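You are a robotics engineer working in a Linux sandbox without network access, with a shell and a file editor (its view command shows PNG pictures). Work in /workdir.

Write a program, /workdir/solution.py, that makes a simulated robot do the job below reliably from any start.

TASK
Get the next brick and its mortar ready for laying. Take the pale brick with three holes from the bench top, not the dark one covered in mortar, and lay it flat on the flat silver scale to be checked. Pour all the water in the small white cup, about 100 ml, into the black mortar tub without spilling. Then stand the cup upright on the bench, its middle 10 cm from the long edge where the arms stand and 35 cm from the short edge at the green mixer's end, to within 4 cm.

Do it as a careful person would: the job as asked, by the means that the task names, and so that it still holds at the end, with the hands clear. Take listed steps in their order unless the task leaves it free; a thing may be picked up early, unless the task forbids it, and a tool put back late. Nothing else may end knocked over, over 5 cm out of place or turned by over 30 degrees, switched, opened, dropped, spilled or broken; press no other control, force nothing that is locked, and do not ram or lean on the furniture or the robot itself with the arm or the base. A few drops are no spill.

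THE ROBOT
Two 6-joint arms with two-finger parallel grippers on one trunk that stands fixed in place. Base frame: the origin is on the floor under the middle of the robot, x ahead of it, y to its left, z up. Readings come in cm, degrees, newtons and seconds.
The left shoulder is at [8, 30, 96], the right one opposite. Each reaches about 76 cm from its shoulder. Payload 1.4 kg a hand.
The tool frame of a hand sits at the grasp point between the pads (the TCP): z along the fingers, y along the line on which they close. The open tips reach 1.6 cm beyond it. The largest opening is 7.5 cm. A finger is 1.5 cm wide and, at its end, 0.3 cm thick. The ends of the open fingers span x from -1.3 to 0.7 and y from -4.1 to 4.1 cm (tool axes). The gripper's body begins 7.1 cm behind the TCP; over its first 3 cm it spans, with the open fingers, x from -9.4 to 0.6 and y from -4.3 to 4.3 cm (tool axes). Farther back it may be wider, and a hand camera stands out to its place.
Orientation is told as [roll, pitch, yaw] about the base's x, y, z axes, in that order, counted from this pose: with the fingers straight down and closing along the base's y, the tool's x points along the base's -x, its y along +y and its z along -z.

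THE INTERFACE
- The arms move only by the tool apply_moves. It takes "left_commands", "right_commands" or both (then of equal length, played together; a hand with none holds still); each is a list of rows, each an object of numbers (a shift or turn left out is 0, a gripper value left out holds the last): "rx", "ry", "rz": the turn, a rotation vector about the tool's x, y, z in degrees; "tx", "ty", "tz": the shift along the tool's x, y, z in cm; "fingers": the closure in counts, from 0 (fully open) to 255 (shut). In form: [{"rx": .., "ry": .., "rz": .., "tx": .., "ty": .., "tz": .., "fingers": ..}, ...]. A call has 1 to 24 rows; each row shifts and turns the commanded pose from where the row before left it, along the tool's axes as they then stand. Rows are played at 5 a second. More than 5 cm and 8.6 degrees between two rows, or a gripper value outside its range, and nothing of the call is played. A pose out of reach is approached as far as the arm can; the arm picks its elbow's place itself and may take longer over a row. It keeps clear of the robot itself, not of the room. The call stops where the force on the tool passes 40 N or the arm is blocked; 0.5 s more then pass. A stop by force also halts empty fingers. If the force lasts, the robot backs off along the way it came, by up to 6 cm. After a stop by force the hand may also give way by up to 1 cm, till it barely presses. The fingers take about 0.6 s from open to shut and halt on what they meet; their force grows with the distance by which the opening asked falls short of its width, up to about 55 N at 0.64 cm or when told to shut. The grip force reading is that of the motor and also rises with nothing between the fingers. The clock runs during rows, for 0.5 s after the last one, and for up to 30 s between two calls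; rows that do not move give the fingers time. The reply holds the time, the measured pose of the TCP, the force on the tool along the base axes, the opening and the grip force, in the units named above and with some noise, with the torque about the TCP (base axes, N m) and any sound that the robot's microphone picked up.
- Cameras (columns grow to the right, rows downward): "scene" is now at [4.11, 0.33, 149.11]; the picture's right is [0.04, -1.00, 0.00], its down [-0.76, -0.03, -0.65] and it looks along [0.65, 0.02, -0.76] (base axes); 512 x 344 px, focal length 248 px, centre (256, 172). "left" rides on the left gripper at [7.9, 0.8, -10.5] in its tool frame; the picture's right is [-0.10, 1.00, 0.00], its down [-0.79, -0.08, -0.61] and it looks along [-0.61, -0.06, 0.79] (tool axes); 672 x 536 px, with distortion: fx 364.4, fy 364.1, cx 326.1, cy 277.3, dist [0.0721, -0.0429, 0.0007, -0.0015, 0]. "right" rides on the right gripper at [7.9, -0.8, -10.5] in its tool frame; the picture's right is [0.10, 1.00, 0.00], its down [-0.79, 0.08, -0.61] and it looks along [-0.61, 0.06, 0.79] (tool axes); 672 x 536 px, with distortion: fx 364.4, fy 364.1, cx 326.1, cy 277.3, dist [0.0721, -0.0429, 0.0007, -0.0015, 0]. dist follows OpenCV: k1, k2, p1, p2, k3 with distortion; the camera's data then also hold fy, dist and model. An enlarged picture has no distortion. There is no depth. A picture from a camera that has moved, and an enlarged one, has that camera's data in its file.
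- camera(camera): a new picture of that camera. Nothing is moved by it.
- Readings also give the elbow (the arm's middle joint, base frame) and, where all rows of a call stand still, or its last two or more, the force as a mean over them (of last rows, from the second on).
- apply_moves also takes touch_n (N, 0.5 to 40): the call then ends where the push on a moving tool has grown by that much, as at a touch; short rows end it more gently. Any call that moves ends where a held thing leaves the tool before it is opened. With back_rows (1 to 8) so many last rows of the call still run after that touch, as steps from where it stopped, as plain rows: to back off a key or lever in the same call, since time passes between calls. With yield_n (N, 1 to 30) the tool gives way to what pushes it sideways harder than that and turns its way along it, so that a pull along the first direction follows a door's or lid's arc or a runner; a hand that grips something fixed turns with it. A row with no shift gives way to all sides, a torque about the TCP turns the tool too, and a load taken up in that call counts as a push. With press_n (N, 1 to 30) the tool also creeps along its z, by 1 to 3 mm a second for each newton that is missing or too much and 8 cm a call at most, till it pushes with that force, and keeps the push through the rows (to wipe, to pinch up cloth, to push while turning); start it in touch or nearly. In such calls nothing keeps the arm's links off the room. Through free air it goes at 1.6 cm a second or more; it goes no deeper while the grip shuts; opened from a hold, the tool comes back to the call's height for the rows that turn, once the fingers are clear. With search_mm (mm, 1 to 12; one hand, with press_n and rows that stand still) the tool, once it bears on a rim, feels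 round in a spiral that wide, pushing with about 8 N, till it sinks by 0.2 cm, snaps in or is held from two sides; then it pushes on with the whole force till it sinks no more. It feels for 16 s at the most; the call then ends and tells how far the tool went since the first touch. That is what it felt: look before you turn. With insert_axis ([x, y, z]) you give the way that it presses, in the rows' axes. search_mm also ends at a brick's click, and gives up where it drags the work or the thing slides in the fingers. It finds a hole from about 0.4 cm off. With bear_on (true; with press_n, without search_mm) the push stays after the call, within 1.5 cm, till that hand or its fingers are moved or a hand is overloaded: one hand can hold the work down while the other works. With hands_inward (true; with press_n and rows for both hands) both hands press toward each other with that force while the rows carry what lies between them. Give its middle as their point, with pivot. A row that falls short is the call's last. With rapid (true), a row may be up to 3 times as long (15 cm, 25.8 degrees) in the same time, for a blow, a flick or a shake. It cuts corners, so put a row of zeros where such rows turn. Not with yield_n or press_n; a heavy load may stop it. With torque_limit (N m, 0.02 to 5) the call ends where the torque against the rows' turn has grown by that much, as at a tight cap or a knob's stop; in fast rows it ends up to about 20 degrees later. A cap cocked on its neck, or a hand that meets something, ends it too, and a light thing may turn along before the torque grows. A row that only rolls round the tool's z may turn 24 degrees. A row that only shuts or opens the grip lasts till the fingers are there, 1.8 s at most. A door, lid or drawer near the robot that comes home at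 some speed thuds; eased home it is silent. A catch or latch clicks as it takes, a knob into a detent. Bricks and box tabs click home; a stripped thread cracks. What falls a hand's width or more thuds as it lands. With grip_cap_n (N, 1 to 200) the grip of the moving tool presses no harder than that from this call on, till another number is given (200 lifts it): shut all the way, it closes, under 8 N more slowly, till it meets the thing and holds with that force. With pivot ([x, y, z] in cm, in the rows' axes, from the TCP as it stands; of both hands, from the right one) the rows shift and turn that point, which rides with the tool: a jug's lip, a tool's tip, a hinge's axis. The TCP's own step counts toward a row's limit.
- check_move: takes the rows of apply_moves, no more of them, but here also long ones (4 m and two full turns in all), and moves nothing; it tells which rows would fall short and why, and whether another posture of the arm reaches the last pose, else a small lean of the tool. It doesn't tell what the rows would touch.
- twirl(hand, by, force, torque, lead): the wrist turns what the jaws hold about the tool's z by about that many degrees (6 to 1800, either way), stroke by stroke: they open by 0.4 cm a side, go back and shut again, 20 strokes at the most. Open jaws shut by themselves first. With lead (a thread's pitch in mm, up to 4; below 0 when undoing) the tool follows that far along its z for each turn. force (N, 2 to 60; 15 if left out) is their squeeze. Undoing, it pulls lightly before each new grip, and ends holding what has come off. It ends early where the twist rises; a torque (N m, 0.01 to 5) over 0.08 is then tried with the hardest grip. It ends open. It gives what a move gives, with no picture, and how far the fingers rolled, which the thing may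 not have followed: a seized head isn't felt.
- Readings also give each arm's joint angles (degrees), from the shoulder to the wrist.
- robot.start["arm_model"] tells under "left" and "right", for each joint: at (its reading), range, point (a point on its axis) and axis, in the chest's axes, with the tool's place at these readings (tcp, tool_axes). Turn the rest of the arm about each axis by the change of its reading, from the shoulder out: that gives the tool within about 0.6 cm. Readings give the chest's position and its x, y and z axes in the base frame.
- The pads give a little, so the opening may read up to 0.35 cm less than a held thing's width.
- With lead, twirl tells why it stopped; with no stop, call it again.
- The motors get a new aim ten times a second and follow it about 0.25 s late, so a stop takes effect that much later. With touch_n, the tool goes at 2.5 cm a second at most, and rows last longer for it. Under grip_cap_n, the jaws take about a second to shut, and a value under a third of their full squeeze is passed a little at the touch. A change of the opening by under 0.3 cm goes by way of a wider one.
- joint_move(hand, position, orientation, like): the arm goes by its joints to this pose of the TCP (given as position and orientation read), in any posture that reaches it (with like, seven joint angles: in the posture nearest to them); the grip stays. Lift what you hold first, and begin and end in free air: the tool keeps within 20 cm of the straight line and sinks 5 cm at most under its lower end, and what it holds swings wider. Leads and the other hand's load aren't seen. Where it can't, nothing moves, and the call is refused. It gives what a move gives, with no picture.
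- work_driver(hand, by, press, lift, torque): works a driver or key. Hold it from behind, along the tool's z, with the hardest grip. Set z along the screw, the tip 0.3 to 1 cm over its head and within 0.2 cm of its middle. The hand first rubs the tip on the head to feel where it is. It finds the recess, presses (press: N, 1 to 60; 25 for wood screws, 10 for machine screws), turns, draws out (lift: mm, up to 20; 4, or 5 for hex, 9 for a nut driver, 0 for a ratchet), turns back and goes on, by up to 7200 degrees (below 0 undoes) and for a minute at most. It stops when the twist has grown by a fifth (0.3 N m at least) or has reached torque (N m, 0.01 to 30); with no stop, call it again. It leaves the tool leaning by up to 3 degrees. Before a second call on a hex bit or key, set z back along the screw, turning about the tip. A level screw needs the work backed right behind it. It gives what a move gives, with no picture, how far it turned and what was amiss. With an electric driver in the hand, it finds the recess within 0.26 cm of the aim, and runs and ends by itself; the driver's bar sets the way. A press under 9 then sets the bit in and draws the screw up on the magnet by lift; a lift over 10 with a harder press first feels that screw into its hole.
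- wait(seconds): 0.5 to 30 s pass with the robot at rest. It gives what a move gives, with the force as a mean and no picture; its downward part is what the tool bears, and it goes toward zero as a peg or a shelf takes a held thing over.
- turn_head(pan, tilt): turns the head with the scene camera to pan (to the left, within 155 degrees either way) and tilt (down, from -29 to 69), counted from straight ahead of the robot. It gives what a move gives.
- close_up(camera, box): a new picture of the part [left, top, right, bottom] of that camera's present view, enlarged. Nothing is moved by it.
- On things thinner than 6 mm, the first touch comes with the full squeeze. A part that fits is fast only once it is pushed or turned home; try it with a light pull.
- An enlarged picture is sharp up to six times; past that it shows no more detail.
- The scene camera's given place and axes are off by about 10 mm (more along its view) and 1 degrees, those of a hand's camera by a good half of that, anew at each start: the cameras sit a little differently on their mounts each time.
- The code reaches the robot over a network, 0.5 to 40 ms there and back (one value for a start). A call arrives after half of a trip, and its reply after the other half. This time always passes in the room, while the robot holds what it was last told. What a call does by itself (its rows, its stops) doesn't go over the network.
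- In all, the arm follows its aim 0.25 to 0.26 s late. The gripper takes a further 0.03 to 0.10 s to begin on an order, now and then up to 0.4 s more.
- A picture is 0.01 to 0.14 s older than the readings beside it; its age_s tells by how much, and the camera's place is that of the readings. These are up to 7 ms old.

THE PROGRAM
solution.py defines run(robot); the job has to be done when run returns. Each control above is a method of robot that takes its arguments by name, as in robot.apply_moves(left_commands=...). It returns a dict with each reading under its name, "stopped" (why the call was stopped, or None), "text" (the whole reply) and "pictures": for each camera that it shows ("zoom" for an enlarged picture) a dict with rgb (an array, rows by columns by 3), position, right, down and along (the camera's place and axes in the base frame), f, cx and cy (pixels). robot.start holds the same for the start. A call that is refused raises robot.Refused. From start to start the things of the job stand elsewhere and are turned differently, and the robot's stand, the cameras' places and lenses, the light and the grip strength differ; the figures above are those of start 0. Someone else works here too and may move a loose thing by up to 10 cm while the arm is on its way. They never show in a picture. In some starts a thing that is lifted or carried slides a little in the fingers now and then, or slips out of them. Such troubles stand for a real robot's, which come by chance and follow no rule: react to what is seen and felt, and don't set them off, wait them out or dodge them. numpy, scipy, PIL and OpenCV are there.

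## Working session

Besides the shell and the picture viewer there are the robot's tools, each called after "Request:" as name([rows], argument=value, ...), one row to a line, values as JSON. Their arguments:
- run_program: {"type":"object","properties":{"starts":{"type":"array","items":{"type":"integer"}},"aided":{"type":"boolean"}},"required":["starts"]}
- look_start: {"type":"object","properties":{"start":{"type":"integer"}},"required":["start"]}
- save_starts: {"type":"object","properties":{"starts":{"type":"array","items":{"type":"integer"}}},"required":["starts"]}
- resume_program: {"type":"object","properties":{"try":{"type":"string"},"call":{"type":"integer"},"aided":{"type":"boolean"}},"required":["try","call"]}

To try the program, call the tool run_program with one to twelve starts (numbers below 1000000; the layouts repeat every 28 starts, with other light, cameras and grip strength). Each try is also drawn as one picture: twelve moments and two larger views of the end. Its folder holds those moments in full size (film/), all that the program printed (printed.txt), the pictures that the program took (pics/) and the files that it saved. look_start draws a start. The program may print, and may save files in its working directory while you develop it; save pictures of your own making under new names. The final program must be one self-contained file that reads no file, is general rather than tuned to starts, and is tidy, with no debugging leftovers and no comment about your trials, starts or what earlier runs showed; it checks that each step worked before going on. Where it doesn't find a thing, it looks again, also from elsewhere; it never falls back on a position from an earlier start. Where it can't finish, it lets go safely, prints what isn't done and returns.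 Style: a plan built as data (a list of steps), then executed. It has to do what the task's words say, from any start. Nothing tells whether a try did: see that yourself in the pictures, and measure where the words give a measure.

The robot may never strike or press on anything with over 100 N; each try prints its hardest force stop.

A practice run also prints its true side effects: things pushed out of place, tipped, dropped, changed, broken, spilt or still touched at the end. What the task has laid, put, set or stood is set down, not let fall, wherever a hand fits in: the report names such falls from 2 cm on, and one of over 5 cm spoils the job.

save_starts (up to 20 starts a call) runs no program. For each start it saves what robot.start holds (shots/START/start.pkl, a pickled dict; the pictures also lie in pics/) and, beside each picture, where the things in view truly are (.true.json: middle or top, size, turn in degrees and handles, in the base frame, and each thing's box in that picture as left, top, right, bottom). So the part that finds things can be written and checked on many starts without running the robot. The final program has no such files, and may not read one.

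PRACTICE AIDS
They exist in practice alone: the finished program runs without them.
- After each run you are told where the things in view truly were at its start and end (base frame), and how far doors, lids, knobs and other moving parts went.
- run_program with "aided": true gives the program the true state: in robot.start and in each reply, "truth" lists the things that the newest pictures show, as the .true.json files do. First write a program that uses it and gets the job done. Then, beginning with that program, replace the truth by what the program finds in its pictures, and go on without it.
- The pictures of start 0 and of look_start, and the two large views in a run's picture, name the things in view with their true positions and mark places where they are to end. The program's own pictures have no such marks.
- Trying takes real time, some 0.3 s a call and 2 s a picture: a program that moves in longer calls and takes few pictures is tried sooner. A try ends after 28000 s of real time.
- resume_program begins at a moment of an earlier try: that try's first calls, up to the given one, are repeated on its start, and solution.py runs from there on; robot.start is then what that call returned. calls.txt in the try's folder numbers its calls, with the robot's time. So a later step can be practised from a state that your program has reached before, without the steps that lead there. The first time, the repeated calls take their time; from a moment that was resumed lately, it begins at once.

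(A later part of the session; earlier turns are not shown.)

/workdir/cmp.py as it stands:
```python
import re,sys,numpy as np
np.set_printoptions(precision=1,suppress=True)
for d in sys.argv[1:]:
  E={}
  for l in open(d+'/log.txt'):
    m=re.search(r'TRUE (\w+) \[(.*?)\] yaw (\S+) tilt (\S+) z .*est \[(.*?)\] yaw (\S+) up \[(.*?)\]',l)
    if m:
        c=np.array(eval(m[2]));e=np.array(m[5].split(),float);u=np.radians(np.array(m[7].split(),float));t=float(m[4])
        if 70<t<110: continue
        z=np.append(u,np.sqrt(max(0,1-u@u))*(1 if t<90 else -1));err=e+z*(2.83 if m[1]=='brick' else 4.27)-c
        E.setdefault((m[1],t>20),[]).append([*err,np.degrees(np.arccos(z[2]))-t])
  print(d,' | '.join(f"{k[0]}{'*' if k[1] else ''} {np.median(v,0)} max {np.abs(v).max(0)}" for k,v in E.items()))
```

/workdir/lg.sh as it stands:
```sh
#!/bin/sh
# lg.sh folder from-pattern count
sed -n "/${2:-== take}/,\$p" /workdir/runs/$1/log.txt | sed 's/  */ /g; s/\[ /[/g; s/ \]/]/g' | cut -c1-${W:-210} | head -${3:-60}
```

Request:
run_program(starts=[0,2,10], aided=true)

```text
start 0: the program ran to its end; ended at 198 s after 138 calls; force stops 0; side effects: none; picture: runs/012_start0/film.png
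truly, at the start (base frame, cm): chipped brick middle [58.9, -31.5, 90.8], turned 114.0 degrees; kitchen scale middle [56.0, -7.4, 88.9], turned -90.0 degrees; dosing cup middle [43.6, 12.2, 92.3], turned -92.0 degrees; mortar tub middle [60.0, 12.6, 92.8], turned -90.0 degrees; bench front strip top [50.5, -28.0, 88.0], turned -90.0 degrees; kitchen scale tare button middle [47.3, -13.9, 89.9], slid to -0.0 (shut 0.0, open 0.2); top tool chest drawer middle [55.2, 11.5, 64.6], slid to 0.0 (shut 0.0, open 37.5); measuring jug middle [73.0, 20.6, 95.2], turned 90.0 degrees
truly, at the end (base frame, cm): chipped brick middle [55.9, -7.8, 92.6], turned 120.0 degrees; kitchen scale middle [56.0, -7.4, 88.9], turned -90.0 degrees; dosing cup middle [47.4, 19.2, 92.3], turned -87.0 degrees; mortar tub middle [60.0, 12.6, 92.8], turned -90.0 degrees; bench front strip top [50.5, -28.0, 88.0], turned -90.0 degrees; gauging trowel middle [48.0, -80.5, 90.8], turned -90.0 degrees
truly, parts that move: kitchen scale tare button slides from 0 (shut) to 2 (open) mm: -0 at the start, -0 to -0 on the way, -0 at the end; top tool chest drawer slides from 0 (shut) to 375 (open) mm: 0 at the start, 0 to 0 on the way, 0 at the end; mixer switch turns from -60 (shut) to 60 (open) degrees: -60 at the start, -60 to -60 on the way, -60 at the end; belt start button slides from 0 (shut) to 4 (open) mm: -0 at the start, -0 to -0 on the way, -0 at the end; belt direction switch turns from -35 (shut) to 35 (open) degrees: -35 at the start, -35 to -35 on the way, -35 at the end; belt stop button slides from 0 (shut) to 4 (open) mm: -0 at the start, -0 to -0 on the way, -0 at the end; emergency stop slides from 0 (shut) to 7 (open) mm: 0 at the start, 0 to 0 on the way, 0 at the end; belt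 speed switch turns from -35 (shut) to 35 (open) degrees: -35 at the start, -35 to -35 on the way, -35 at the end
All done.

start 2: the program ran to its end; ended at 205 s after 143 calls; force stops 0; side effects: none; picture: runs/012_start2/film.png
truly, at the start (base frame, cm): chipped brick middle [46.2, -54.2, 90.8], turned 72.0 degrees; kitchen scale middle [56.0, -30.4, 88.9], turned -90.0 degrees; dosing cup middle [42.5, -9.5, 92.3], turned -38.0 degrees; mortar tub middle [60.0, -10.4, 92.8], turned -90.0 degrees; bench front strip top [50.5, -33.0, 88.0], turned -90.0 degrees; gauging trowel middle [48.0, -85.5, 90.8], turned -90.0 degrees; top tool chest drawer middle [55.2, 6.5, 64.6], slid to 0.0 (shut 0.0, open 37.5)
truly, at the end (base frame, cm): chipped brick middle [56.2, -30.2, 92.6], turned 90.0 degrees; kitchen scale middle [56.0, -30.4, 88.9], turned -90.0 degrees; dosing cup middle [48.2, 14.6, 92.3], turned -30.0 degrees; mortar tub middle [60.0, -10.4, 92.8], turned -90.0 degrees; bench front strip top [50.5, -33.0, 88.0], turned -90.0 degrees; gauging trowel middle [48.0, -85.5, 90.8], turned -90.0 degrees; kitchen scale tare button middle [47.3, -36.9, 89.9], slid to -0.0 (shut 0.0, open 0.2)
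truly, parts that move: top tool chest drawer slides from 0 (shut) to 375 (open) mm: 0 at the start, 0 to 0 on the way, 0 at the end; mixer switch turns from -60 (shut) to 60 (open) degrees: -60 at the start, -60 to -60 on the way, -60 at the end; kitchen scale tare button slides from 0 (shut) to 2 (open) mm: -0 at the start, -0 to -0 on the way, -0 at the end; belt start button slides from 0 (shut) to 4 (open) mm: -0 at the start, -0 to -0 on the way, -0 at the end; belt stop button slides from 0 (shut) to 4 (open) mm: -0 at the start, -0 to -0 on the way, -0 at the end; belt direction switch turns from -35 (shut) to 35 (open) degrees: -35 at the start, -35 to -35 on the way, -35 at the end; belt speed switch turns from -35 (shut) to 35 (open) degrees: -35 at the start, -35 to -35 on the way, -35 at the end; emergency stop slides from 0 (shut) to 7 (open) mm: 0 at the start, 0 to 0 on the way, 0 at the end
All done.

start 10: the program ran to its end; ended at 204 s after 142 calls; force stops 0; side effects: none; picture: runs/012_start10/film.png
truly, at the start (base frame, cm): chipped brick middle [46.0, -33.4, 90.8], turned -160.0 degrees; kitchen scale middle [54.3, -12.0, 88.9], turned -90.0 degrees; dosing cup middle [40.6, 5.8, 92.3], turned -160.0 degrees; mortar tub middle [58.3, 8.0, 92.8], turned -90.0 degrees; bench front strip top [45.5, -28.0, 88.0], turned -90.0 degrees; gauging trowel middle [43.0, -80.5, 90.8], turned -90.0 degrees; top tool chest drawer middle [50.2, 11.5, 64.6], slid to 0.0 (shut 0.0, open 37.5); measuring jug middle [71.3, 16.0, 95.2], turned 90.0 degrees
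truly, at the end (base frame, cm): chipped brick middle [53.8, -11.1, 92.6], turned 179.0 degrees; kitchen scale middle [54.3, -12.0, 88.9], turned -90.0 degrees; dosing cup middle [42.0, 20.3, 92.3], turned -122.0 degrees; mortar tub middle [58.3, 8.0, 92.8], turned -90.0 degrees; bench front strip top [45.5, -28.0, 88.0], turned -90.0 degrees; gauging trowel middle [43.0, -80.5, 90.8], turned -90.0 degrees
truly, parts that move: top tool chest drawer slides from 0 (shut) to 375 (open) mm: 0 at the start, 0 to 0 on the way, 0 at the end; mixer switch turns from -60 (shut) to 60 (open) degrees: -60 at the start, -60 to -60 on the way, -60 at the end; belt start button slides from 0 (shut) to 4 (open) mm: -0 at the start, -0 to -0 on the way, -0 at the end; belt stop button slides from 0 (shut) to 4 (open) mm: -0 at the start, -0 to -0 on the way, -0 at the end; kitchen scale tare button slides from 0 (shut) to 2 (open) mm: -0 at the start, -0 to -0 on the way, -0 at the end; belt direction switch turns from -35 (shut) to 35 (open) degrees: -35 at the start, -35 to -35 on the way, -35 at the end; belt speed switch turns from -35 (shut) to 35 (open) degrees: -35 at the start, -35 to -35 on the way, -35 at the end; emergency stop slides from 0 (shut) to 7 (open) mm: 0 at the start, 0 to 0 on the way, 0 at the end
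All done.
```

```bash
cd /workdir; python3 cmp.py runs/012*; grep -h "SLID\|##\|!!" runs/012*/log.txt | sed 's/  */ /g'; W=150 ./lg.sh 012_start0 "== put" 200 | grep -v "find\|held\|track" | sed -n '1,24p'; echo ...;  W=150 ./lg.sh 012_start0 "== way plan_stand" 200 | grep -v "find\|held\|track" | tail -22
```

```text
runs/012_start0 brick [ 0.   0.3  0.6 -0.4] max [0.3 0.4 0.8 1.6] | cup [ 0.7  0.5 -0.3 -0.7] max [1.1 1.  0.7 3.9] | cup* [ 0.4  0.8 -0.6  1.4] max [1.  1.  0.8 3.4]
runs/012_start10 brick [ 0.2 -0.   0.2 -0.6] max [0.3 0.2 0.4 1.1] | cup [ 0.8 -0.7  0.  -0.7] max [1.1 1.2 0.4 1.9] | cup* [ 0.  -1.3  0.  -0.9] max [0.9 2.2 0.2 1.8]
runs/012_start2 brick [-0.  -0.1  0.3 -0.8] max [0.2 0.3 0.4 1.4] | cup [-0.3  0.6 -0.4 -0.2] max [0.5 0.8 0.5 3.6] | cup* [ 0.1  0.5 -0.8 -1.5] max [0.1 0.7 0.8 1.7]
 SLID cup [0.68 0.12 5.44] lean 50.0 roll 1.8 t 137.8 at [ 60.28 22.69 100.76] 
 SLID cup [0.48 0.07 5.31] lean 49.3 roll 2.3 t 153.1 at [ 61.01 22.97 103.96] 
## All done.
 SLID brick [-0.1 -3.03 4.77] lean 28.1 roll -0.5 t 53.6 at [ 46.02 -33.57 87.9 ] [43]
 SLID cup [0.24 0. 5.94] lean 60.5 roll -0.6 t 120.6 at [41.37 4.94 87.9 ] 
## All done.
 SLID cup [0.2 0.07 5.66] lean 56.7 roll 0.4 t 135.9 at [ 55.87 -3.94 100.74] 
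## All done.
== put [56. -7.33 89.7] yaw 120.0 up [0. 0.]
 mv r 77.1 p [54.55 -5.1 97.73] dq [-0. 5.4 3.9 8.3 2.2 -1.2] F [11.0, 5.1, -10.6] gap 2.19 lee 9 
 TRUE brick [56.2, -7.6, 95.0] yaw 120.0 tilt 1 z [92.0, 98.0] est [56. -7.3 92.74] yaw 119.8 up [0.3 0.1]
 mv r 78.6 p [54.94 -4.96 95.58] dq [0. 7.6 1.6 9.1 1.9 -1.4] F [12.9, 6.3, -9.9] gap 2.19 lee 16 
 TRUE brick [56.5, -7.6, 92.8] yaw 120.0 tilt 2 z [89.8, 95.8] est [56.38 -7.18 90.58] yaw 119.8 up [0.5 0.4]
 mv r 80.3 p [54.52 -5.2 95.69] dq [0. 7.5 3.3 8.1 1.6 -1.5] F [12.9, 7.1, -13.6] gap 2.19 lee 18 
 TRUE brick [56.0, -7.8, 92.8] yaw 120.0 tilt 2 z [89.8, 95.8] est [55.97 -7.41 90.7] yaw 119.8 up [0.2 0.3]
 mv r 81.8 p [54.5 -5.26 95.6] dq [-0. 7. 3.5 8.1 1.6 -1.4] F [10.8, 5.0, -12.3] gap 2.19 lee 20 
 TRUE brick [55.9, -7.8, 92.7] yaw 120.0 tilt 1 z [89.8, 95.7] est [55.99 -7.46 90.61] yaw 119.7 up [-0.2 0.1]
== release True [55.99 -7.46 90.61] yaw 119.7 up [-0.2 0.1]
 mv r 85.0 p [54.28 -5.24 95.03] dq [0. 0.1 0.9 -0.3 0.3 0.1] F [5.5, 1.9, 0.5] gap 2.19 lee 23 
 TRUE brick [55.9, -7.8, 92.6] yaw 120.0 tilt 0 z [89.8, 95.5] est [55.72 -7.44 90.03] yaw 120.0 up [0.5 0.1]
 mv r 86.3 p [54.24 -5.2 94.99] dq [0.1 0.1 -0. 0.1 -0. -0.1] F [-0.1, -0.3, 0.2] gap 2.19 lee 24 
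 TRUE brick [55.9, -7.8, 92.6] yaw 120.0 tilt 0 z [89.8, 95.5] est [55.67 -7.4 89.99] yaw 120.0 up [0.6 0.2]
 mv r 87.8 p [54.25 -5.21 94.99] dq [0. 0.1 -0.1 0.1 -0. -0.] F [1.8, 1.6, 1.1] gap 4.32 lee 24 
 mv r 90.2 p [53.22 -5.81 101.34] dq [0.1 -0.9 0.9 -0.4 -0. -0.1] F [-9.3, -4.2, -5.0] gap 4.32 lee 6 
 mv r 92.1 p [43.34 -10.93 101.75] dq [-0.1 0.6 -0.5 0.9 0.3 0.3] F [4.2, 0.7, 3.0] gap 4.32 lee 42 
 mv r 96.1 p [22.08 -60.04 103.56] dq [0.2 0.5 0.3 -0.3 -0. 0.2] F [1.3, -1.0, -1.4] gap 7.47 lee 20 
 jump r 96.8 p [22.03 -60.23 104.78] dq [-0.1 -0.7 0.8 -0.7 0.2 -0.3] F [-2.7, 2.1, -1.6] gap 7.47 lee 15 
== take cup left w6.1 [0. 0. 5.7] lean 60.0 roll 0.0 [43.69 12.3 88.] yaw -25.2 up [0. 0.]
 mv l 103.5 p [36.96 15.57 101.83] dq [0.3 0.4 -0.2 0.3 -0.2 0.2] F [3.1, 0.9, 3.3] gap 7.49 lee 36 
 zero [1.43 2.25 -2.96 3.07 -1.67 -0.48] [0.29 0.32 0.02]
 mv l 106.8 p [38.62 14.68 96.97] dq [0.1 0.4 -0.8 1.1 -0.2 -0.] F [2.7, -0.3, 1.3] gap 7.49 lee 24 
 mv l 109.0 p [41.75 13.31 94.75] dq [0.1 -0.3 0.5 0.4 -0.3 0.4] F [-2.8, 1.3, -1.5] gap 7.49 lee 28 
...
 TRUE cup [46.8, 19.4, 93.8] yaw -87.0 tilt 1 z [89.5, 98.2] est [47.41 19.95 89.25] yaw -13.9 up [0.2 0.]
 mv l 178.8 p [48.07 19.86 94.03] dq [0.2 -0.5 0. 0.6 -0.1 0.1] F [-1.8, 0.3, 1.3] gap 5.88 lee 51 
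 TRUE cup [46.8, 19.4, 93.6] yaw -87.0 tilt 1 z [89.2, 97.9] est [47.41 19.93 89.02] yaw -13.9 up [0. -0.3]
 mv l 180.2 p [48.23 19.81 93.72] dq [0.2 -0.5 -0.3 0.6 -0.1 0.1] F [-1.0, -0.6, 1.7] gap 5.88 lee 50 
 TRUE cup [47.0, 19.4, 93.3] yaw -87.0 tilt 1 z [88.9, 97.7] est [47.61 19.88 88.7] yaw -13.9 up [-0.3 -0.2]
 mv l 181.5 p [48.22 19.83 93.18] dq [0.2 -0.4 -0.3 0.6 -0.2 0.1] F [-0.3, -0.4, 1.6] gap 5.88 lee 49 
 TRUE cup [47.0, 19.4, 92.8] yaw -87.0 tilt 1 z [88.4, 97.1] est [47.58 19.9 88.17] yaw -13.9 up [-0.2 -0.3]
 mv l 182.9 p [48.24 19.79 92.74] dq [0.2 -0.5 -0.4 0.6 -0.1 0.1] F [0.2, 0.0, 2.8] gap 5.88 lee 48 
 TRUE cup [47.0, 19.4, 92.3] yaw -87.0 tilt 1 z [88.0, 96.7] est [47.62 19.86 87.73] yaw -13.9 up [-0.3 -0.2]
 mv l 184.2 p [48.55 19.71 92.74] dq [0.1 -0.7 -0.7 0.2 0. 0.2] F [0.1, -0.6, 3.4] gap 5.88 lee 48 
 TRUE cup [47.3, 19.3, 92.3] yaw -87.0 tilt 2 z [87.9, 96.8] est [48.01 19.76 87.72] yaw -13.8 up [-1.2 -0.]
== release True [48.01 19.76 87.72] yaw -13.8 up [-1.2 -0.]
 mv l 185.5 p [48.59 19.74 92.79] dq [0.1 -0. -0. -0. -0.1 -0.] F [0.8, -0.6, 0.3] gap 5.88 lee 48 
 TRUE cup [47.3, 19.3, 92.4] yaw -87.0 tilt 2 z [87.9, 96.8] est [48.06 19.79 87.77] yaw -13.8 up [-1.3 -0.]
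 mv l 186.8 p [48.58 19.73 92.78] dq [-0. -0. 0. -0. 0. 0.] F [0.1, 0.4, 0.6] gap 5.88 lee 48 
 TRUE cup [47.3, 19.3, 92.4] yaw -87.0 tilt 2 z [87.9, 96.8] est [48.05 19.78 87.76] yaw -13.8 up [-1.3 -0.]
 mv l 188.4 p [48.59 19.72 92.79] dq [-0. 0. -0. 0. 0. 0.] F [-1.2, -0.1, -0.7] gap 7.47 lee 48 
 mv l 190.5 p [44.71 20.63 96.77] dq [0.1 0.8 -0.3 -0.7 -0.1 -0.1] F [3.3, 0.0, -0.4] gap 7.47 lee 45 
 mv l 192.1 p [44.63 20.63 101.92] dq [-0.1 -0.5 0.9 -0.8 0.2 -0.2] F [-3.8, 1.2, -3.5] gap 7.47 lee 40 
 mv l 195.6 p [22.1 59.97 103.55] dq [-0.3 0.2 0.7 -0.6 0.2 0.1] F [0.5, -3.1, -4.1] gap 7.47 lee 18 
 jump l 196.3 p [21.67 60.2 104.04] dq [-0.3 -0.6 0.7 -0.7 0.4 0.4] F [-0.9, -2.8, -3.0] gap 7.47 lee 15 
## All done.
```

View /workdir/runs/012_start10/film.png

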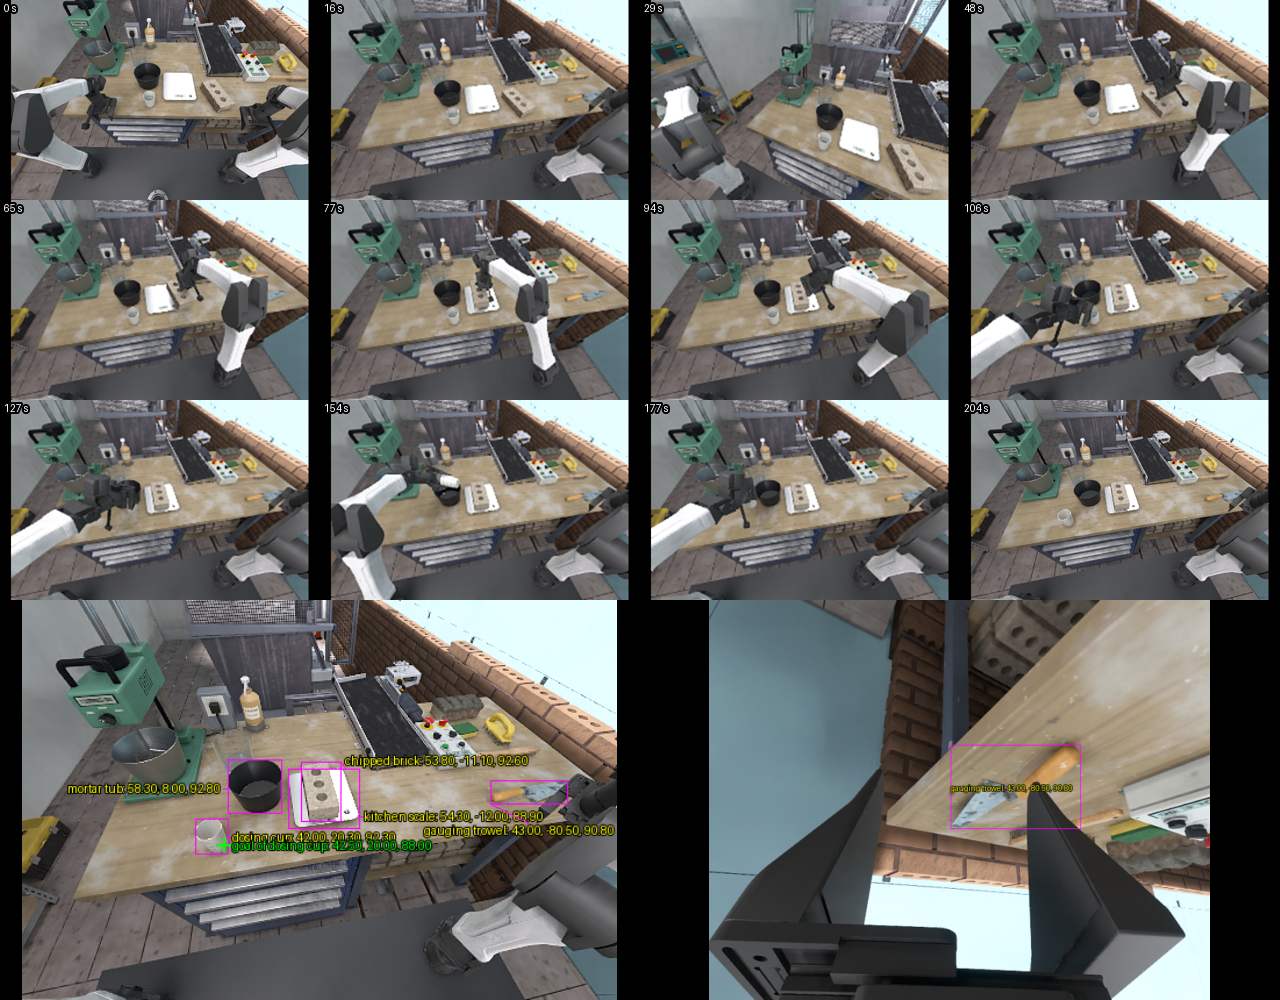

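```bash
cd /workdir; W=140 ./lg.sh 012_start10 "== take cup" 200 | grep -v "^ mv\|held\|track" | awk '/find h cup/{n++; if(n>6) next} {print}' | head -32; grep -h zero runs/012*/log.txt; grep "find h fingers" -B1 runs/012_start10/log.txt | cut -c1-70
```

```text
== take cup left w6.1 [0. 0. 5.7] lean 60.0 roll 0.0 [40.77 5.78 88.] yaw -34.9 up [0. 0.]
 find h fingers 0.86 [35.13 9.61 102.38] yaw 145.5 up [31.1 -22.]
 find h cup 0.84 [39.84 5.83 86.93] yaw -34.8 up [3.4 2.3]
 zero [-3.24 -0.15 -1.11 -0.15 5.02 -0.26] [0.03 -0.65 0.9]
 find h cup 0.82 [41.26 5.21 87.76] yaw -34.9 up [0.1 0.]
 find h cup 0.87 [41.28 5. 87.83] yaw -34.9 up [0.2 0.1]
 find h cup 0.88 [41.23 4.97 87.83] yaw -34.9 up [0.2 0.2]
 find h cup 0.84 [41.09 4.69 87.88] yaw -34.9 up [0.3 0.1]
 TRUE cup [40.8, 6.0, 92.3] yaw -161.0 tilt 0 z [88.0, 96.5] est [41.58 4.73 88.14] yaw -34.7 up [-0.1 0.6]
 find h cup 0.88 [41.37 4.94 87.9] yaw -34.7 up [0. -0.2]
 SLID cup [0.24 0. 5.94] lean 60.5 roll -0.6 t 120.6 at [41.37 4.94 87.9] 
 TRUE cup [40.5, 5.7, 103.2] yaw -161.0 tilt 3 z [98.7, 107.6] est [40.62 5.08 98.93] yaw -34.8 up [2.1 -1.8]
 TRUE cup [40.5, 5.4, 104.9] yaw -161.0 tilt 1 z [100.6, 109.2] est [40.94 4.8 100.65] yaw -34.9 up [0.1 -0.2]
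 find H tub 0.72 [58.41 7.98 88.] yaw 0.0 up [0. 0.]
== way plan_pour Pour(yaw=np.float64(7.20952347996705), toward=np.float64(62.20952347996705), aside=array([-0.92, 0.39, 0.]))
 TRUE cup [47.3, 4.0, 105.1] yaw -140.0 tilt 2 z [100.7, 109.5] est [47.54 2.99 100.99] yaw -14.0 up [-0.8 1.2]
 TRUE cup [54.0, 2.5, 104.6] yaw -119.0 tilt 2 z [100.2, 109.0] est [53.8 1.51 100.75] yaw 6.8 up [-0. -0.1]
 TRUE cup [53.4, 1.9, 103.8] yaw -119.0 tilt 29 z [98.4, 109.2] est [52.39 -0.69 100.12] yaw 4.1 up [13.5 22.5]
 find H tub 0.83 [58.43 8.01 87.95] yaw 0.0 up [0. 0.]
 TRUE cup [53.5, 2.2, 103.8] yaw -118.0 tilt 29 z [98.4, 109.2] est [52.51 -0.47 100.21] yaw 4.3 up [13.8 23.2]
 TRUE cup [53.7, 2.1, 104.9] yaw -119.0 tilt 30 z [99.5, 110.3] est [52.78 -0.61 101.28] yaw 3.8 up [12.7 24.2]
 TRUE cup [53.4, 2.6, 103.8] yaw -118.0 tilt 47 z [98.4, 109.2] est [51.95 -1.31 100.8] yaw -1.3 up [20. 35.4]
 TRUE cup [53.7, 3.4, 104.1] yaw -120.0 tilt 66 z [99.3, 108.9] est [52.09 -1.51 102.17] yaw -11.2 up [24.7 45.8]
 TRUE cup [54.1, 4.6, 106.1] yaw -153.0 tilt 86 z [102.4, 109.8] est [52.63 -0.98 105.5] yaw -24.1 up [26.4 50.6]
 TRUE cup [54.7, 7.0, 108.0] yaw 70.0 tilt 112 z [103.2, 112.9] est [53.73 1.28 109.44] yaw -42.1 up [25.1 47.1]
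 TRUE cup [54.7, 7.0, 108.0] yaw 70.0 tilt 112 z [103.2, 112.8] est [53.76 1.3 109.43] yaw -41.7 up [24.7 47.3]
 TRUE cup [53.9, 2.6, 104.9] yaw -118.0 tilt 2 z [100.5, 109.3] est [53.7 1.6 100.95] yaw 7.4 up [0.1 0.5]
== way plan_stand [42.72 19.79 88.] yaw 4.5 up [0. 0.]
== put [42.72 19.79 88.] yaw 4.5 up [0. 0.]
 TRUE cup [50.7, 6.5, 103.4] yaw -120.0 tilt 2 z [99.0, 107.8] est [50.92 5.86 99.51] yaw 6.5 up [0.7 -0.8]
 TRUE cup [50.7, 6.8, 104.3] yaw -119.0 tilt 1 z [100.0, 108.7] est [50.93 6.15 100.36] yaw 6.5 up [-0.1 0.1]
 TRUE cup [47.9, 11.5, 104.8] yaw -120.0 tilt 1 z [100.5, 109.1] est [48.35 10.89 100.75] yaw 6.1 up [-0.4 -0.]
  zero [ 0.53  3.02 -5.37  4.58 -0.68  2.85] [ 0.05  0.07 -0.16]
  zero [ 1.43  2.25 -2.96  3.07 -1.67 -0.48] [0.29 0.32 0.02]
  zero [-1.02  0.6  -0.54  0.22  1.45 -2.45] [ 0.04 -0.15 -0.08]
  zero [-3.24 -0.15 -1.11 -0.15  5.02 -0.26] [ 0.03 -0.65  0.9 ]
  zero [ 1.   -0.46  0.67  0.4  -2.11  2.71] [-0.35  0.16 -0.09]
  zero [ 1.97  1.61 -1.69  1.35 -4.39  3.4 ] [ 0.39 -0.16 -0.12]
   mv r 41.7 p [ 45.76 -36.96 100.64] dq [-0.4 -0.5  0.4 -0.1 -0.2 -0.
  find h fingers 0.80 [ 45.39 -36.76 100.81] yaw -161.0 up [25.6  8.7]
--
   mv l 105.7 p [ 34.78  10.19 102.12] dq [ 0.5  0.5 -0.9  0.8 -0.4 -0
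  find h fingers 0.86 [ 35.13   9.61 102.38] yaw 145.5 up [ 31.1 -22. 
```

```bash
cd /workdir && ls && wc -l src/*.py && cat build.sh && cat src/a_core.py src/b_arm.py
```

```text
__pycache__
build.sh
cmp.py
ed.py
exp.py
exp_collect.py
lg.sh
mont.py
mounts.pkl
off.py
pics
runs
shots
show_truth.py
solution.py
src
src_v1
start0
t1.py
t10.py
t11.py
t2.py
t3.py
t4.py
t5.py
t6.py
t7.py
t8.py
t9.py
   90 src/a_core.py
  177 src/b_arm.py
  335 src/c_view.py
  227 src/d_plan.py
   53 src/dev.py
  467 src/e_job.py
 1349 total
#!/bin/sh
cd /workdir
if [ "$1" = final ]; then cat src/[a-e]_*.py > solution.py; else cat src/[a-e]_*.py src/dev.py $1 > solution.py; fi
python3 -m py_compile solution.py
"""Lay the pale brick on the scale, pour the cup into the mortar tub, stand the cup at its place.

Lengths are in cm and angles in degrees. A pose is a 4x4 matrix in the base frame; the pose of
a thing has its origin in the middle of its underside.
"""
from collections import namedtuple
from contextlib import suppress
from itertools import product

import cv2
import numpy as np
from scipy.optimize import least_squares
from scipy.spatial.transform import Rotation

# ---------------------------------------------------------------------------------- geometry

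X, Y, Z = np.eye(3)
FINGERS_DOWN = np.diag([-1.0, 1.0, -1.0])


def turn(vector):
    """Rotation matrix of a rotation vector."""
    return cv2.Rodrigues(np.radians(np.asarray(vector, float)))[0]


def turn_vector(matrix):
    return Rotation.from_matrix(matrix[:3, :3]).as_rotvec(degrees=True)


def pose(position=(0, 0, 0), axes=np.eye(3)):
    result = np.eye(4)
    result[:3, :3], result[:3, 3] = axes, position
    return result


def level_pose(position, yaw=0.0):
    return pose(position, turn(Z * yaw))


def hand_pose(position, yaw, lean):
    """Fingers down, then leant by `lean` toward the heading `yaw`."""
    return pose(position, turn(Z * yaw) @ turn(Y * -lean) @ FINGERS_DOWN)


def inverse(frame):
    return pose(-frame[:3, :3].T @ frame[:3, 3], frame[:3, :3].T)


def place(frame, points=(0, 0, 0)):
    """Where points given in `frame` lie."""
    return np.asarray(points, float) @ frame[:3, :3].T + frame[:3, 3]


def shifted(frame, by):
    return pose(by) @ frame


def between(a, b, share):
    return pose(place(a) + share * (place(b) - place(a)),
                a[:3, :3] @ turn(share * turn_vector(inverse(a) @ b)))


def length(vectors):
    return np.linalg.norm(vectors, axis=-1)


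def heading(vector):
    return np.degrees(np.arctan2(vector[1], vector[0]))


def tilt_of(frame):
    return np.degrees(np.arccos(np.clip(frame[2, 2], -1, 1)))


def wrapped(angle, period=360):
    return (angle + period / 2) % period - period / 2


def grid(*axes):
    return np.stack(np.meshgrid(*axes, indexing="ij"), -1).reshape(-1, len(axes))


def around(reach, step):
    return np.arange(-reach, reach + step / 2, step)


class Setback(Exception):
    """A step did not work out; it may be tried again."""


# -------------------------------------------------------------------------------------- arms

OPEN, SHUT = 7.5, 0.8
STIFFNESS = np.array([140, 140, 140, 17.5, 17.5, 17.5])  # N cm per degree, shoulder to wrist
Load = namedtuple("Load", "weight centre")          # newtons, at a point of the tool frame
NO_LOAD = Load(0.0, np.zeros(3))


class Arm:
    """Kinematics and motion of one arm.

    A posture is (swing, shoulder, elbow, wrist pitch, wrist tilt, roll), counted alike for both
    arms from the stretched, upright arm. `aim` follows the pose that the motors were told; the
    soft joints leave the tool short of it, the more so under a load. `zero` is how far the true
    posture lies from the one that is read, as the hand's camera has shown it.
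    """

    def __init__(self, robot, side):
        self.robot, self.side, self.reply = robot, side, robot.start
        self.outward = 1 if side == "left" else -1
        model = robot.start["arm_model"][side]
        points, axes = np.array(model["point"]), np.array(model["axis"])
        wrist = points[5] + axes[5] * ((points[6] - points[5]) @ axes[5])
        self.root = np.append(points[0, :2], points[1, 2]) + robot.start["chest position"]
        self.offset = length((points[1] - points[0])[:2])
        self.links = length(np.diff([points[1], points[3], points[4], wrist], axis=0))
        self.wrist = self.reading[:3, :3].T @ (wrist - model["tcp"])
        self.aim, self.load, self.zero = self.reading, NO_LOAD, np.zeros(6)

    @property
    def reading(self):
        angles = self.reply[self.side + "_orientation"]
        axes = Rotation.from_euler("xyz", angles, degrees=True).as_matrix() @ FINGERS_DOWN
        return pose(self.reply[self.side + "_position"], axes)

    @property
    def pose(self):
        return self.chain(self.posture(self.reading) + self.zero)[0]

    @property
    def gap(self):
        return self.reply[self.side + "_finger_gap"]

    def posture(self, tool):
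        """The posture for a tool pose; out of reach, the stretched arm that points to it."""
        wrist = place(tool, self.wrist) - self.root
        swing = heading(wrist)
        rest = turn(Z * -swing) @ tool[:3, :3] @ FINGERS_DOWN
        pitch = np.pi + np.arctan2(rest[0, 2], rest[2, 2])
        tilt, roll = -np.arcsin(np.clip(rest[1, 2], -1, 1)), np.arctan2(rest[1, 0], rest[1, 1])
        upper, fore, last = self.links
        out = length(wrist[:2]) - self.offset - last * np.sin(pitch)
        up = wrist[2] - last * np.cos(pitch)
        elbow = np.arccos(np.clip((out**2 + up**2 - upper**2 - fore**2) / (2 * upper * fore), -1, 1))
        shoulder = np.arctan2(out, up) - np.arctan2(fore * np.sin(elbow), upper + fore * np.cos(elbow))
        return np.append(swing, np.degrees([shoulder, elbow, pitch - shoulder - elbow, tilt, roll]))

    def chain(self, posture):
        """The tool pose of a posture, with a point on each joint's axis and these axes."""
        axes, point = np.eye(3), self.root
        steps = [X * self.offset, *np.outer(self.links, Z), np.zeros(3), np.zeros(3)]
        joints, directions = [], []
        for angle, axis, step in zip(posture, (Z, Y, Y, Y, -X, -Z), steps):
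            joints.append(point)
            directions.append(axes @ axis)
            axes = axes @ turn(axis * angle)
            point = point + axes @ step
        return pose(point - axes @ self.wrist, axes), np.array(joints), np.array(directions)

    def sag(self, posture, load):
        """How far each joint gives under a load."""
        tool, joints, directions = self.chain(posture)
        moments = np.cross(place(tool, load.centre) - joints, -load.weight * Z)
        return np.sum(moments * directions, axis=1) / STIFFNESS

    def braced(self, tool, load):
        """The posture to ask for so that the loaded tool comes to this pose."""
        posture = self.posture(tool)
        return posture - self.sag(posture, load) if load.weight else posture

    def leeway(self, tool, load=NO_LOAD):
        """Degrees left to the nearest joint stop or to a nearly stretched elbow."""
        posture = self.braced(tool, load)
        return min((posture - (-100, -60, 18, -86, -86, -116)).min(),
                   ((100, 100, 155, 86, 86, 116) - posture).min())

    def bears(self, tool, load):
        """Whether the load can be held here; a tool that hangs far below its aim counts as blocked."""
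        aim = self.chain(self.braced(tool, load))[0]
        return (self.leeway(aim) > 4 and length(place(aim) - place(tool)) < 10.9
                and abs(self.sag(self.posture(tool), load)).max() < 11.8)

    def spheres(self, tool, gap=OPEN):
        """Centres and radii of spheres that cover fingers, hand, camera and arm."""
        half = gap / 2
        hand = [(8.8, 0.8 * self.outward, -11.7, 2.3), (3, 0, -12.5, 2), (-4.3, 0, -13, 3.6)]
        for side in (-1, 1):
            hand += [(-0.1, side * (half + 0.2), 0.8, 0.8), (-0.7, side * (half + 0.4), -1.5, 1.4),
                     (-1.8, side * (half + 0.8), -4.6, 2.4), (-2.2, side * 3, -8.7, 3),
                     (-6.4, side * 3, -8.7, 3)]
        hand = np.array(hand)
        joints = self.chain(self.posture(tool))[1]
        limb = np.vstack([np.linspace(joints[1], joints[2], 6), np.linspace(joints[2], joints[3], 7),
                          joints[4]])
        return np.vstack([place(tool, hand[:, :3]), limb]), np.append(hand[:, 3], [4.5] * len(limb))

    def follow(self, aims, gap=None, **options):
        """Send the aim through these poses, one a row."""
        for first in range(0, len(aims), 24):
            batch, rows = aims[first:first + 24], []
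            for before, after in zip([self.aim] + batch, batch):
                step = inverse(before) @ after
                numbers = map(float, [*place(step), *turn_vector(step)])
                rows.append(dict(zip(("tx", "ty", "tz", "rx", "ry", "rz"), numbers)))
                if gap is not None:
                    rows[-1]["fingers"] = round(255 * (1 - gap / OPEN))
            self.reply = self.robot.apply_moves(**{self.side + "_commands": rows}, **options)
            self.aim = batch[-1]
            short = [text for name, text in self.reply.items() if "out of reach" in name]
            if self.reply["stopped"] or short:
                reason = self.reply["stopped"] or short[0]
                self.reply = self.robot.wait(seconds=0.5)
                if self.gap < SHUT or "blocked" in reason:
                    self.load = NO_LOAD
                self.aim = self.chain(self.braced(self.reading, self.load))[0]
                raise Setback(f"the {self.side} arm stopped: {reason}")

    def trace(self, path, speed=12.0, spin=35.0, gap=None, keep_lead=False):
        """Ease the tool along `path`, a function from 0..1 to poses, within these top speeds.

        The aim's present lead over the path's start fades out on the way, unless it is kept.
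        """
        def aim(share):
            offset = lead if keep_lead else (1 - share) * lead - share * self.zero
            return self.chain(self.braced(path(share), self.load) + offset)[0]

        lead = self.posture(self.aim) - self.braced(path(0), self.load)
        shares = np.linspace(0, 1, 25)
        probes = [aim(share) for share in shares]
        steps = [inverse(a) @ b for a, b in zip(probes, probes[1:])]
        times = np.cumsum([0] + [max(length(place(step)) / speed, length(turn_vector(step)) / spin, 1e-6)
                                 for step in steps])
        count = int(5 * times[-1]) + 4
        pace = np.minimum(np.minimum(np.arange(count), np.arange(count)[::-1]) + 1, 4)
        moments = np.cumsum(pace) / pace.sum() * times[-1]
        self.follow([aim(share) for share in np.interp(moments, times, shares)], gap)

    def swing(self, tool, **how):
        """Go to a pose with all joints turning evenly."""
        start, end = self.posture(self.pose), self.posture(tool)
        self.trace(lambda share: self.chain(start + share * (end - start))[0], **how)

    def slide(self, tool, **how):
        """Go to a pose in a straight line."""
        start = self.pose
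        self.trace(lambda share: between(start, tool, share), **how)

    def nudge(self, tool, speed=4.0, **how):
        """Move the aim by just what the tool lacks to this pose."""
        self.slide(tool, speed=speed, keep_lead=True, **how)

    def jump(self, aim):
        """Leave the way to the robot. Unlike rows, this also tells the aim anew after a stop."""
        angles = Rotation.from_matrix(aim[:3, :3] @ FINGERS_DOWN).as_euler("xyz", degrees=True)
        self.reply = self.robot.joint_move(hand=self.side, position=place(aim).tolist(),
                                           orientation=angles.tolist())
        self.aim = self.reading if self.reply["stopped"] else aim

    def fingers(self, gap, rows=4, **options):
        self.follow([self.aim] * rows, gap, **options)

    def rest_pose(self):
        """Swung out to the side, where it hides nothing from the head."""
        swing = 62 * self.outward
        return hand_pose(self.root + turn(Z * swing) @ (34, 0, 8), swing, 30)
```

```bash
cd /workdir && cat src/d_plan.py
```

```text
# ------------------------------------------------------------------- choosing grips and ways
# `things` maps "brick", "scale", "cup", "tub" and "corner" to their poses.

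CUP_PLACE = np.array([10.0, -35.0, 0.0])    # from the bench's corner
# The cup's tilt, and its lip's distance before the point aimed at and height over the tub's rim.
POUR = np.array([(0, 4.5, 11.6), (35, 3.0, 9.3), (52, 2.5, 7.0), (90, 1.5, 5.0), (112, 1.0, 5.5)])

# tool: its pose on the thing; way_out: in the tool frame; entry, width, force: of the jaws;
# weight: of the thing; lift: how high over the bench it is carried
Grip = namedtuple("Grip", "name tool way_out entry width force weight lift")
# From the side and above, across the cup's upper half.
CUP_GRIP = Grip("cup", hand_pose(Z * 5.7, 0, 60), -Z, OPEN, 6.1, 20, 0.0, 12.5)
# yaw: of the hand on the upright cup; toward: the heading to tip it to; aside: of the tub's middle
Pour = namedtuple("Pour", "yaw toward aside")


def brick_grip(quarter, side, lean):
    """One finger in the middle hole, the other in the next hole or on the long face."""
    on_web = quarter % 2 == 1
    width = HOLE_PITCH - 2 * HOLE_RADIUS if on_web else BRICK[1] / 2 - HOLE_RADIUS
    spot = ((lean - 41) / 65, side * (HOLE_RADIUS + width / 2), BRICK[2] - 0.5)
    tool = level_pose(Z * 0, 90 * quarter) @ hand_pose(spot, 0, lean)
    return Grip("brick", tool, turn(Y * min(lean, 20)) @ -Z, width + 2.2, width, 200, 16.2, 4.7)


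def load_of(grip):
    return Load(grip.weight, place(inverse(grip.tool), Z * 2.8))


def backed_off(frame, grip, distance):
    """The tool's pose that far before its grip on a thing."""
    return frame @ grip.tool @ pose(grip.way_out * distance)


def lookout(frame, grip):
    """From here the hand sees the thing, while all of it is higher than what is on the bench."""
    return frame @ hand_pose((-7.5, 0, 14), 0, 42) if grip.name == "cup" else backed_off(frame, grip, 7.5)


def aloft(frame, grip):
    """A thing over this place, level and at the height at which it is carried."""
    return level_pose((*place(frame)[:2], BENCH_HEIGHT + grip.lift), heading(frame[:, 0]))


def distance_to(points, frame, size, radius=0.0):
    """Signed distance to an upright block with rounded sides that reaches down without end."""
    local = place(inverse(frame), points)
    beyond = abs(local[..., :2]) - np.array(size[:2]) / 2
    aside = length(np.maximum(beyond, 0)) + np.minimum(beyond.max(-1), 0) - radius
    both = np.stack([aside, local[..., 2] - size[2]], -1)
    return length(np.maximum(both, 0)) + np.minimum(both.max(-1), 0)


def beside(points, frame, size):
    """Signed distance to a block as seen from above."""
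    return distance_to(points, frame, (*size[:2], 100))


def clearance(things, centres, radii, ignore=()):
    """The least gap between these spheres and what is on the bench.

    The back of the bench, with the jug, and the mixer's corner count as taken.
    """
    corner = things["corner"]
    blocks = {"brick": (things["brick"], BRICK), "scale": (things["scale"], SCALE),
              "cup": (things["cup"], (0, 0, CUP.height), CUP.rim),
              "tub": (things["tub"], (0, 0, TUB.height), TUB.rim),
              "bench": (corner @ pose((50, -100, 0)), (100, 200, 0)),
              "back": (corner @ pose((80.5, -100, 0)), (100, 200, 9)),
              "jug": (corner @ pose((79.5, -40, 0)), (100, 80, 14.5)),
              "mixer": (corner @ pose((77, -13, 0)), (100, 26, 60))}
    return min((distance_to(centres, *block) - radii).min()
               for name, block in blocks.items() if name not in ignore)


def brick_points(frame):
    """Points round the brick's lower and upper edge."""
    rim = np.vstack([corners(BRICK), *(side[:, 0] for side in rectangle(Z * 0, BRICK, 2.5))])
    return place(frame, np.vstack([rim, rim + Z * BRICK[2]]))


def cup_points(frame):
    return place(frame, np.vstack([ring(radius, around(180, 30)) + Z * height for radius, height in
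                                   np.linspace((CUP.foot, 0), (CUP.rim, CUP.height), 5)]))


def lack(have, want):
    return max(0.0, want - have)


def cheapest(options):
    """The second part of the (cost, choice) that costs least, or None."""
    return min(options, key=lambda option: option[0], default=(None, None))[1]


def brick_places(things):
    """Level places on the scale, clear of its button, with their costs, the best first."""
    scale, places = things["scale"], []
    for x, y, yaw in grid(around(2, 1), around(2, 1), np.arange(0, 180, 10)):
        spot = level_pose((x, y, SCALE[2]), yaw)
        to_button = beside(BUTTON, spot, BRICK) - BUTTON_RADIUS
        room = clearance(things, brick_points(scale @ spot), 0, ("brick", "scale", "bench", "back", "jug"))
        if to_button > 1.5 and room > -1:
            overhang = beside(brick_points(spot), pose(), SCALE).max()
            cost = (0.4 * (x * x + y * y) + lack(to_button, 2.5) + 2 * lack(room, 2.5) ** 2
                    + lack(-overhang, 0) + 0.5 * lack(beside(DISPLAY, spot, BRICK), 2))
            places.append((cost, scale @ spot))
    return sorted(places, key=lambda option: option[0])


def brick_way_cost(things, arm, grip, end):
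    """What speaks against carrying the brick there; infinite where the arm cannot do it."""
    start, end = aloft(things["brick"], grip), aloft(end, grip)
    path = [between(end, start, share) for share in np.linspace(0, 1, 7)]
    if not all(arm.bears(frame @ grip.tool, load_of(grip)) for frame in path):
        return np.inf
    rooms = [clearance(things, brick_points(frame), 0, ("brick", "scale", "bench")) for frame in path]
    return (3 * lack(min(rooms), min(2, rooms[0], rooms[-1])) ** 2
            + length(turn_vector(inverse(start) @ end)) / 60)


def best_brick_place(things, arm, grip, places, bound=np.inf):
    """The cheapest of the places that this grip can bring the brick to, as (cost, pose)."""
    best = (bound, None)
    for cost, spot in places:
        if cost >= best[0]:
            break
        spot = min((spot, spot @ level_pose(Z * 0, 180)),
                   key=lambda frame: abs(arm.posture(frame @ grip.tool)[5]))
        if min(arm.leeway(shifted(spot, Z * 2) @ grip.tool), arm.leeway(backed_off(spot, grip, 6))) > 4:
            cost += brick_way_cost(things, arm, grip, spot)
            if cost < best[0]:
                best = (cost, spot)
    return best


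def brick_grips(things, arms):
    """The grips within reach as (cost, arm, grip), the best first."""
    brick, options = things["brick"], []
    for arm, quarter, side, lean in product(arms, range(4), (1, -1), range(8, 41, 4)):
        grip = brick_grip(quarter, side, lean)
        if min(arm.leeway(brick @ grip.tool), arm.leeway(lookout(brick, grip))) < 8:
            continue
        leeway = arm.leeway(aloft(brick, grip) @ grip.tool, load_of(grip))
        room = clearance(things, *arm.spheres(brick @ grip.tool, grip.entry), ("brick",))
        if room > 0.5 and arm.bears(aloft(brick, grip) @ grip.tool, load_of(grip)):
            cost = ((lean - 20) / 8) ** 2 + lack(leeway, 25) / 4 + lack(room, 2) + (quarter % 2 == 0)
            options.append((cost, arm, grip))
    return sorted(options, key=lambda option: option[0])


def plan_brick(things, arms, places):
    """The best (arm, grip, place) to bring the brick to one of these places in one go, or None."""
    bound, best = np.inf, None
    for cost, arm, grip in brick_grips(things, arms):
        more, spot = best_brick_place(things, arm, grip, places, bound - cost)
        if spot is not None:
            bound, best = cost + more, (arm, grip, spot)
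    return best


def cup_side(things, arm, grip, point):
    """The cup's pose at a point, turned to the side from which this hand best holds it, or None."""
    options = []
    for swerve in around(60, 10):
        frame = level_pose(point, heading(point - arm.root) + swerve)
        tools = [frame @ grip.tool, backed_off(frame, grip, 6.5), lookout(frame, grip),
                 aloft(frame, grip) @ grip.tool]
        leeway = min(map(arm.leeway, tools))
        if leeway > 8:
            room = min(clearance(things, *arm.spheres(tool), ("cup",)) for tool in tools)
            if room > 0.3:
                options.append((lack(leeway, 25) / 8 + lack(room, 2.5) ** 2 + abs(swerve) / 60, frame))
    return cheapest(options)


def cup_room(things, point):
    return clearance(things, cup_points(pose(point)), 0, ("cup", "bench"))


def plan_stand(things, arm, grip):
    """The cup's pose at its place, or just beside it where the hand has no room; or None."""
    points = place(things["corner"], CUP_PLACE + np.vstack([Z * 0, ring(1.8, np.arange(0, 360, 45))]))
    for point in sorted(points, key=lambda point: lack(cup_room(things, point), 2)):
        frame = cup_side(things, arm, grip, point)
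        if frame is not None and cup_room(things, point) > 0.5:
            return frame
    return None


def plan_handover(things, arm, grip, taker):
    """Where this hand can stand the cup for the taker to get a new grip on it, or None."""
    points = place(things["corner"], grid((7, 10, 13), np.arange(-90, -10, 4), [0]))
    middle = (arm.root + taker.root) / 2
    for point in sorted(points, key=lambda point: 5 * lack(cup_room(things, point), 5) + abs(point - middle)[1]):
        if cup_room(things, point) > 1.5 and cup_side(things, taker, CUP_GRIP, point) is not None:
            frame = cup_side(things, arm, grip, point)
            if frame is not None:
                return frame
    return None


def pouring_pose(tub, pour, tilt):
    """The cup at this tilt, with its lip over the tub."""
    distance, height = (np.interp(tilt, POUR[:, 0], column) for column in POUR[:, 1:].T)
    lip = level_pose(place(tub) + pour.aside, pour.toward) @ pose((-distance, 0, TUB.height + height))
    return lip @ pose(axes=turn(Y * tilt)) @ level_pose((-CUP.rim, 0, -CUP.height), pour.yaw - pour.toward)


def plan_pour(things, arm, grip):
    """The best way to pour with this hand, or None. The water leaves ahead of the fingers."""
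    tub, options = things["tub"], []
    ahead = heading(place(tub) - arm.root)
    for swerve, across, short in product(around(50, 10), (-75, -65, -55, -45, 45, 55, 65, 75), (0, 1, 2)):
        pour = Pour(ahead + swerve, ahead + swerve + across, ring(-short, ahead))
        cups = [pouring_pose(tub, pour, tilt) for tilt in POUR[:, 0]]
        leeway = min(arm.leeway(cup @ grip.tool) for cup in cups)
        if leeway < 5:
            continue
        room = min(min(clearance(things, *arm.spheres(cup @ grip.tool, grip.width), ("cup",)),
                       clearance(things, cup_points(cup), 0, ("cup", "tub"))) for cup in cups)
        if room > 1:
            options.append((lack(leeway, 15) / 5 + lack(room, 3) ** 2 + 0.3 * short**2
                            + abs(swerve) / 100 + abs(abs(across) - 55) / 40, pour))
    return cheapest(options)
```

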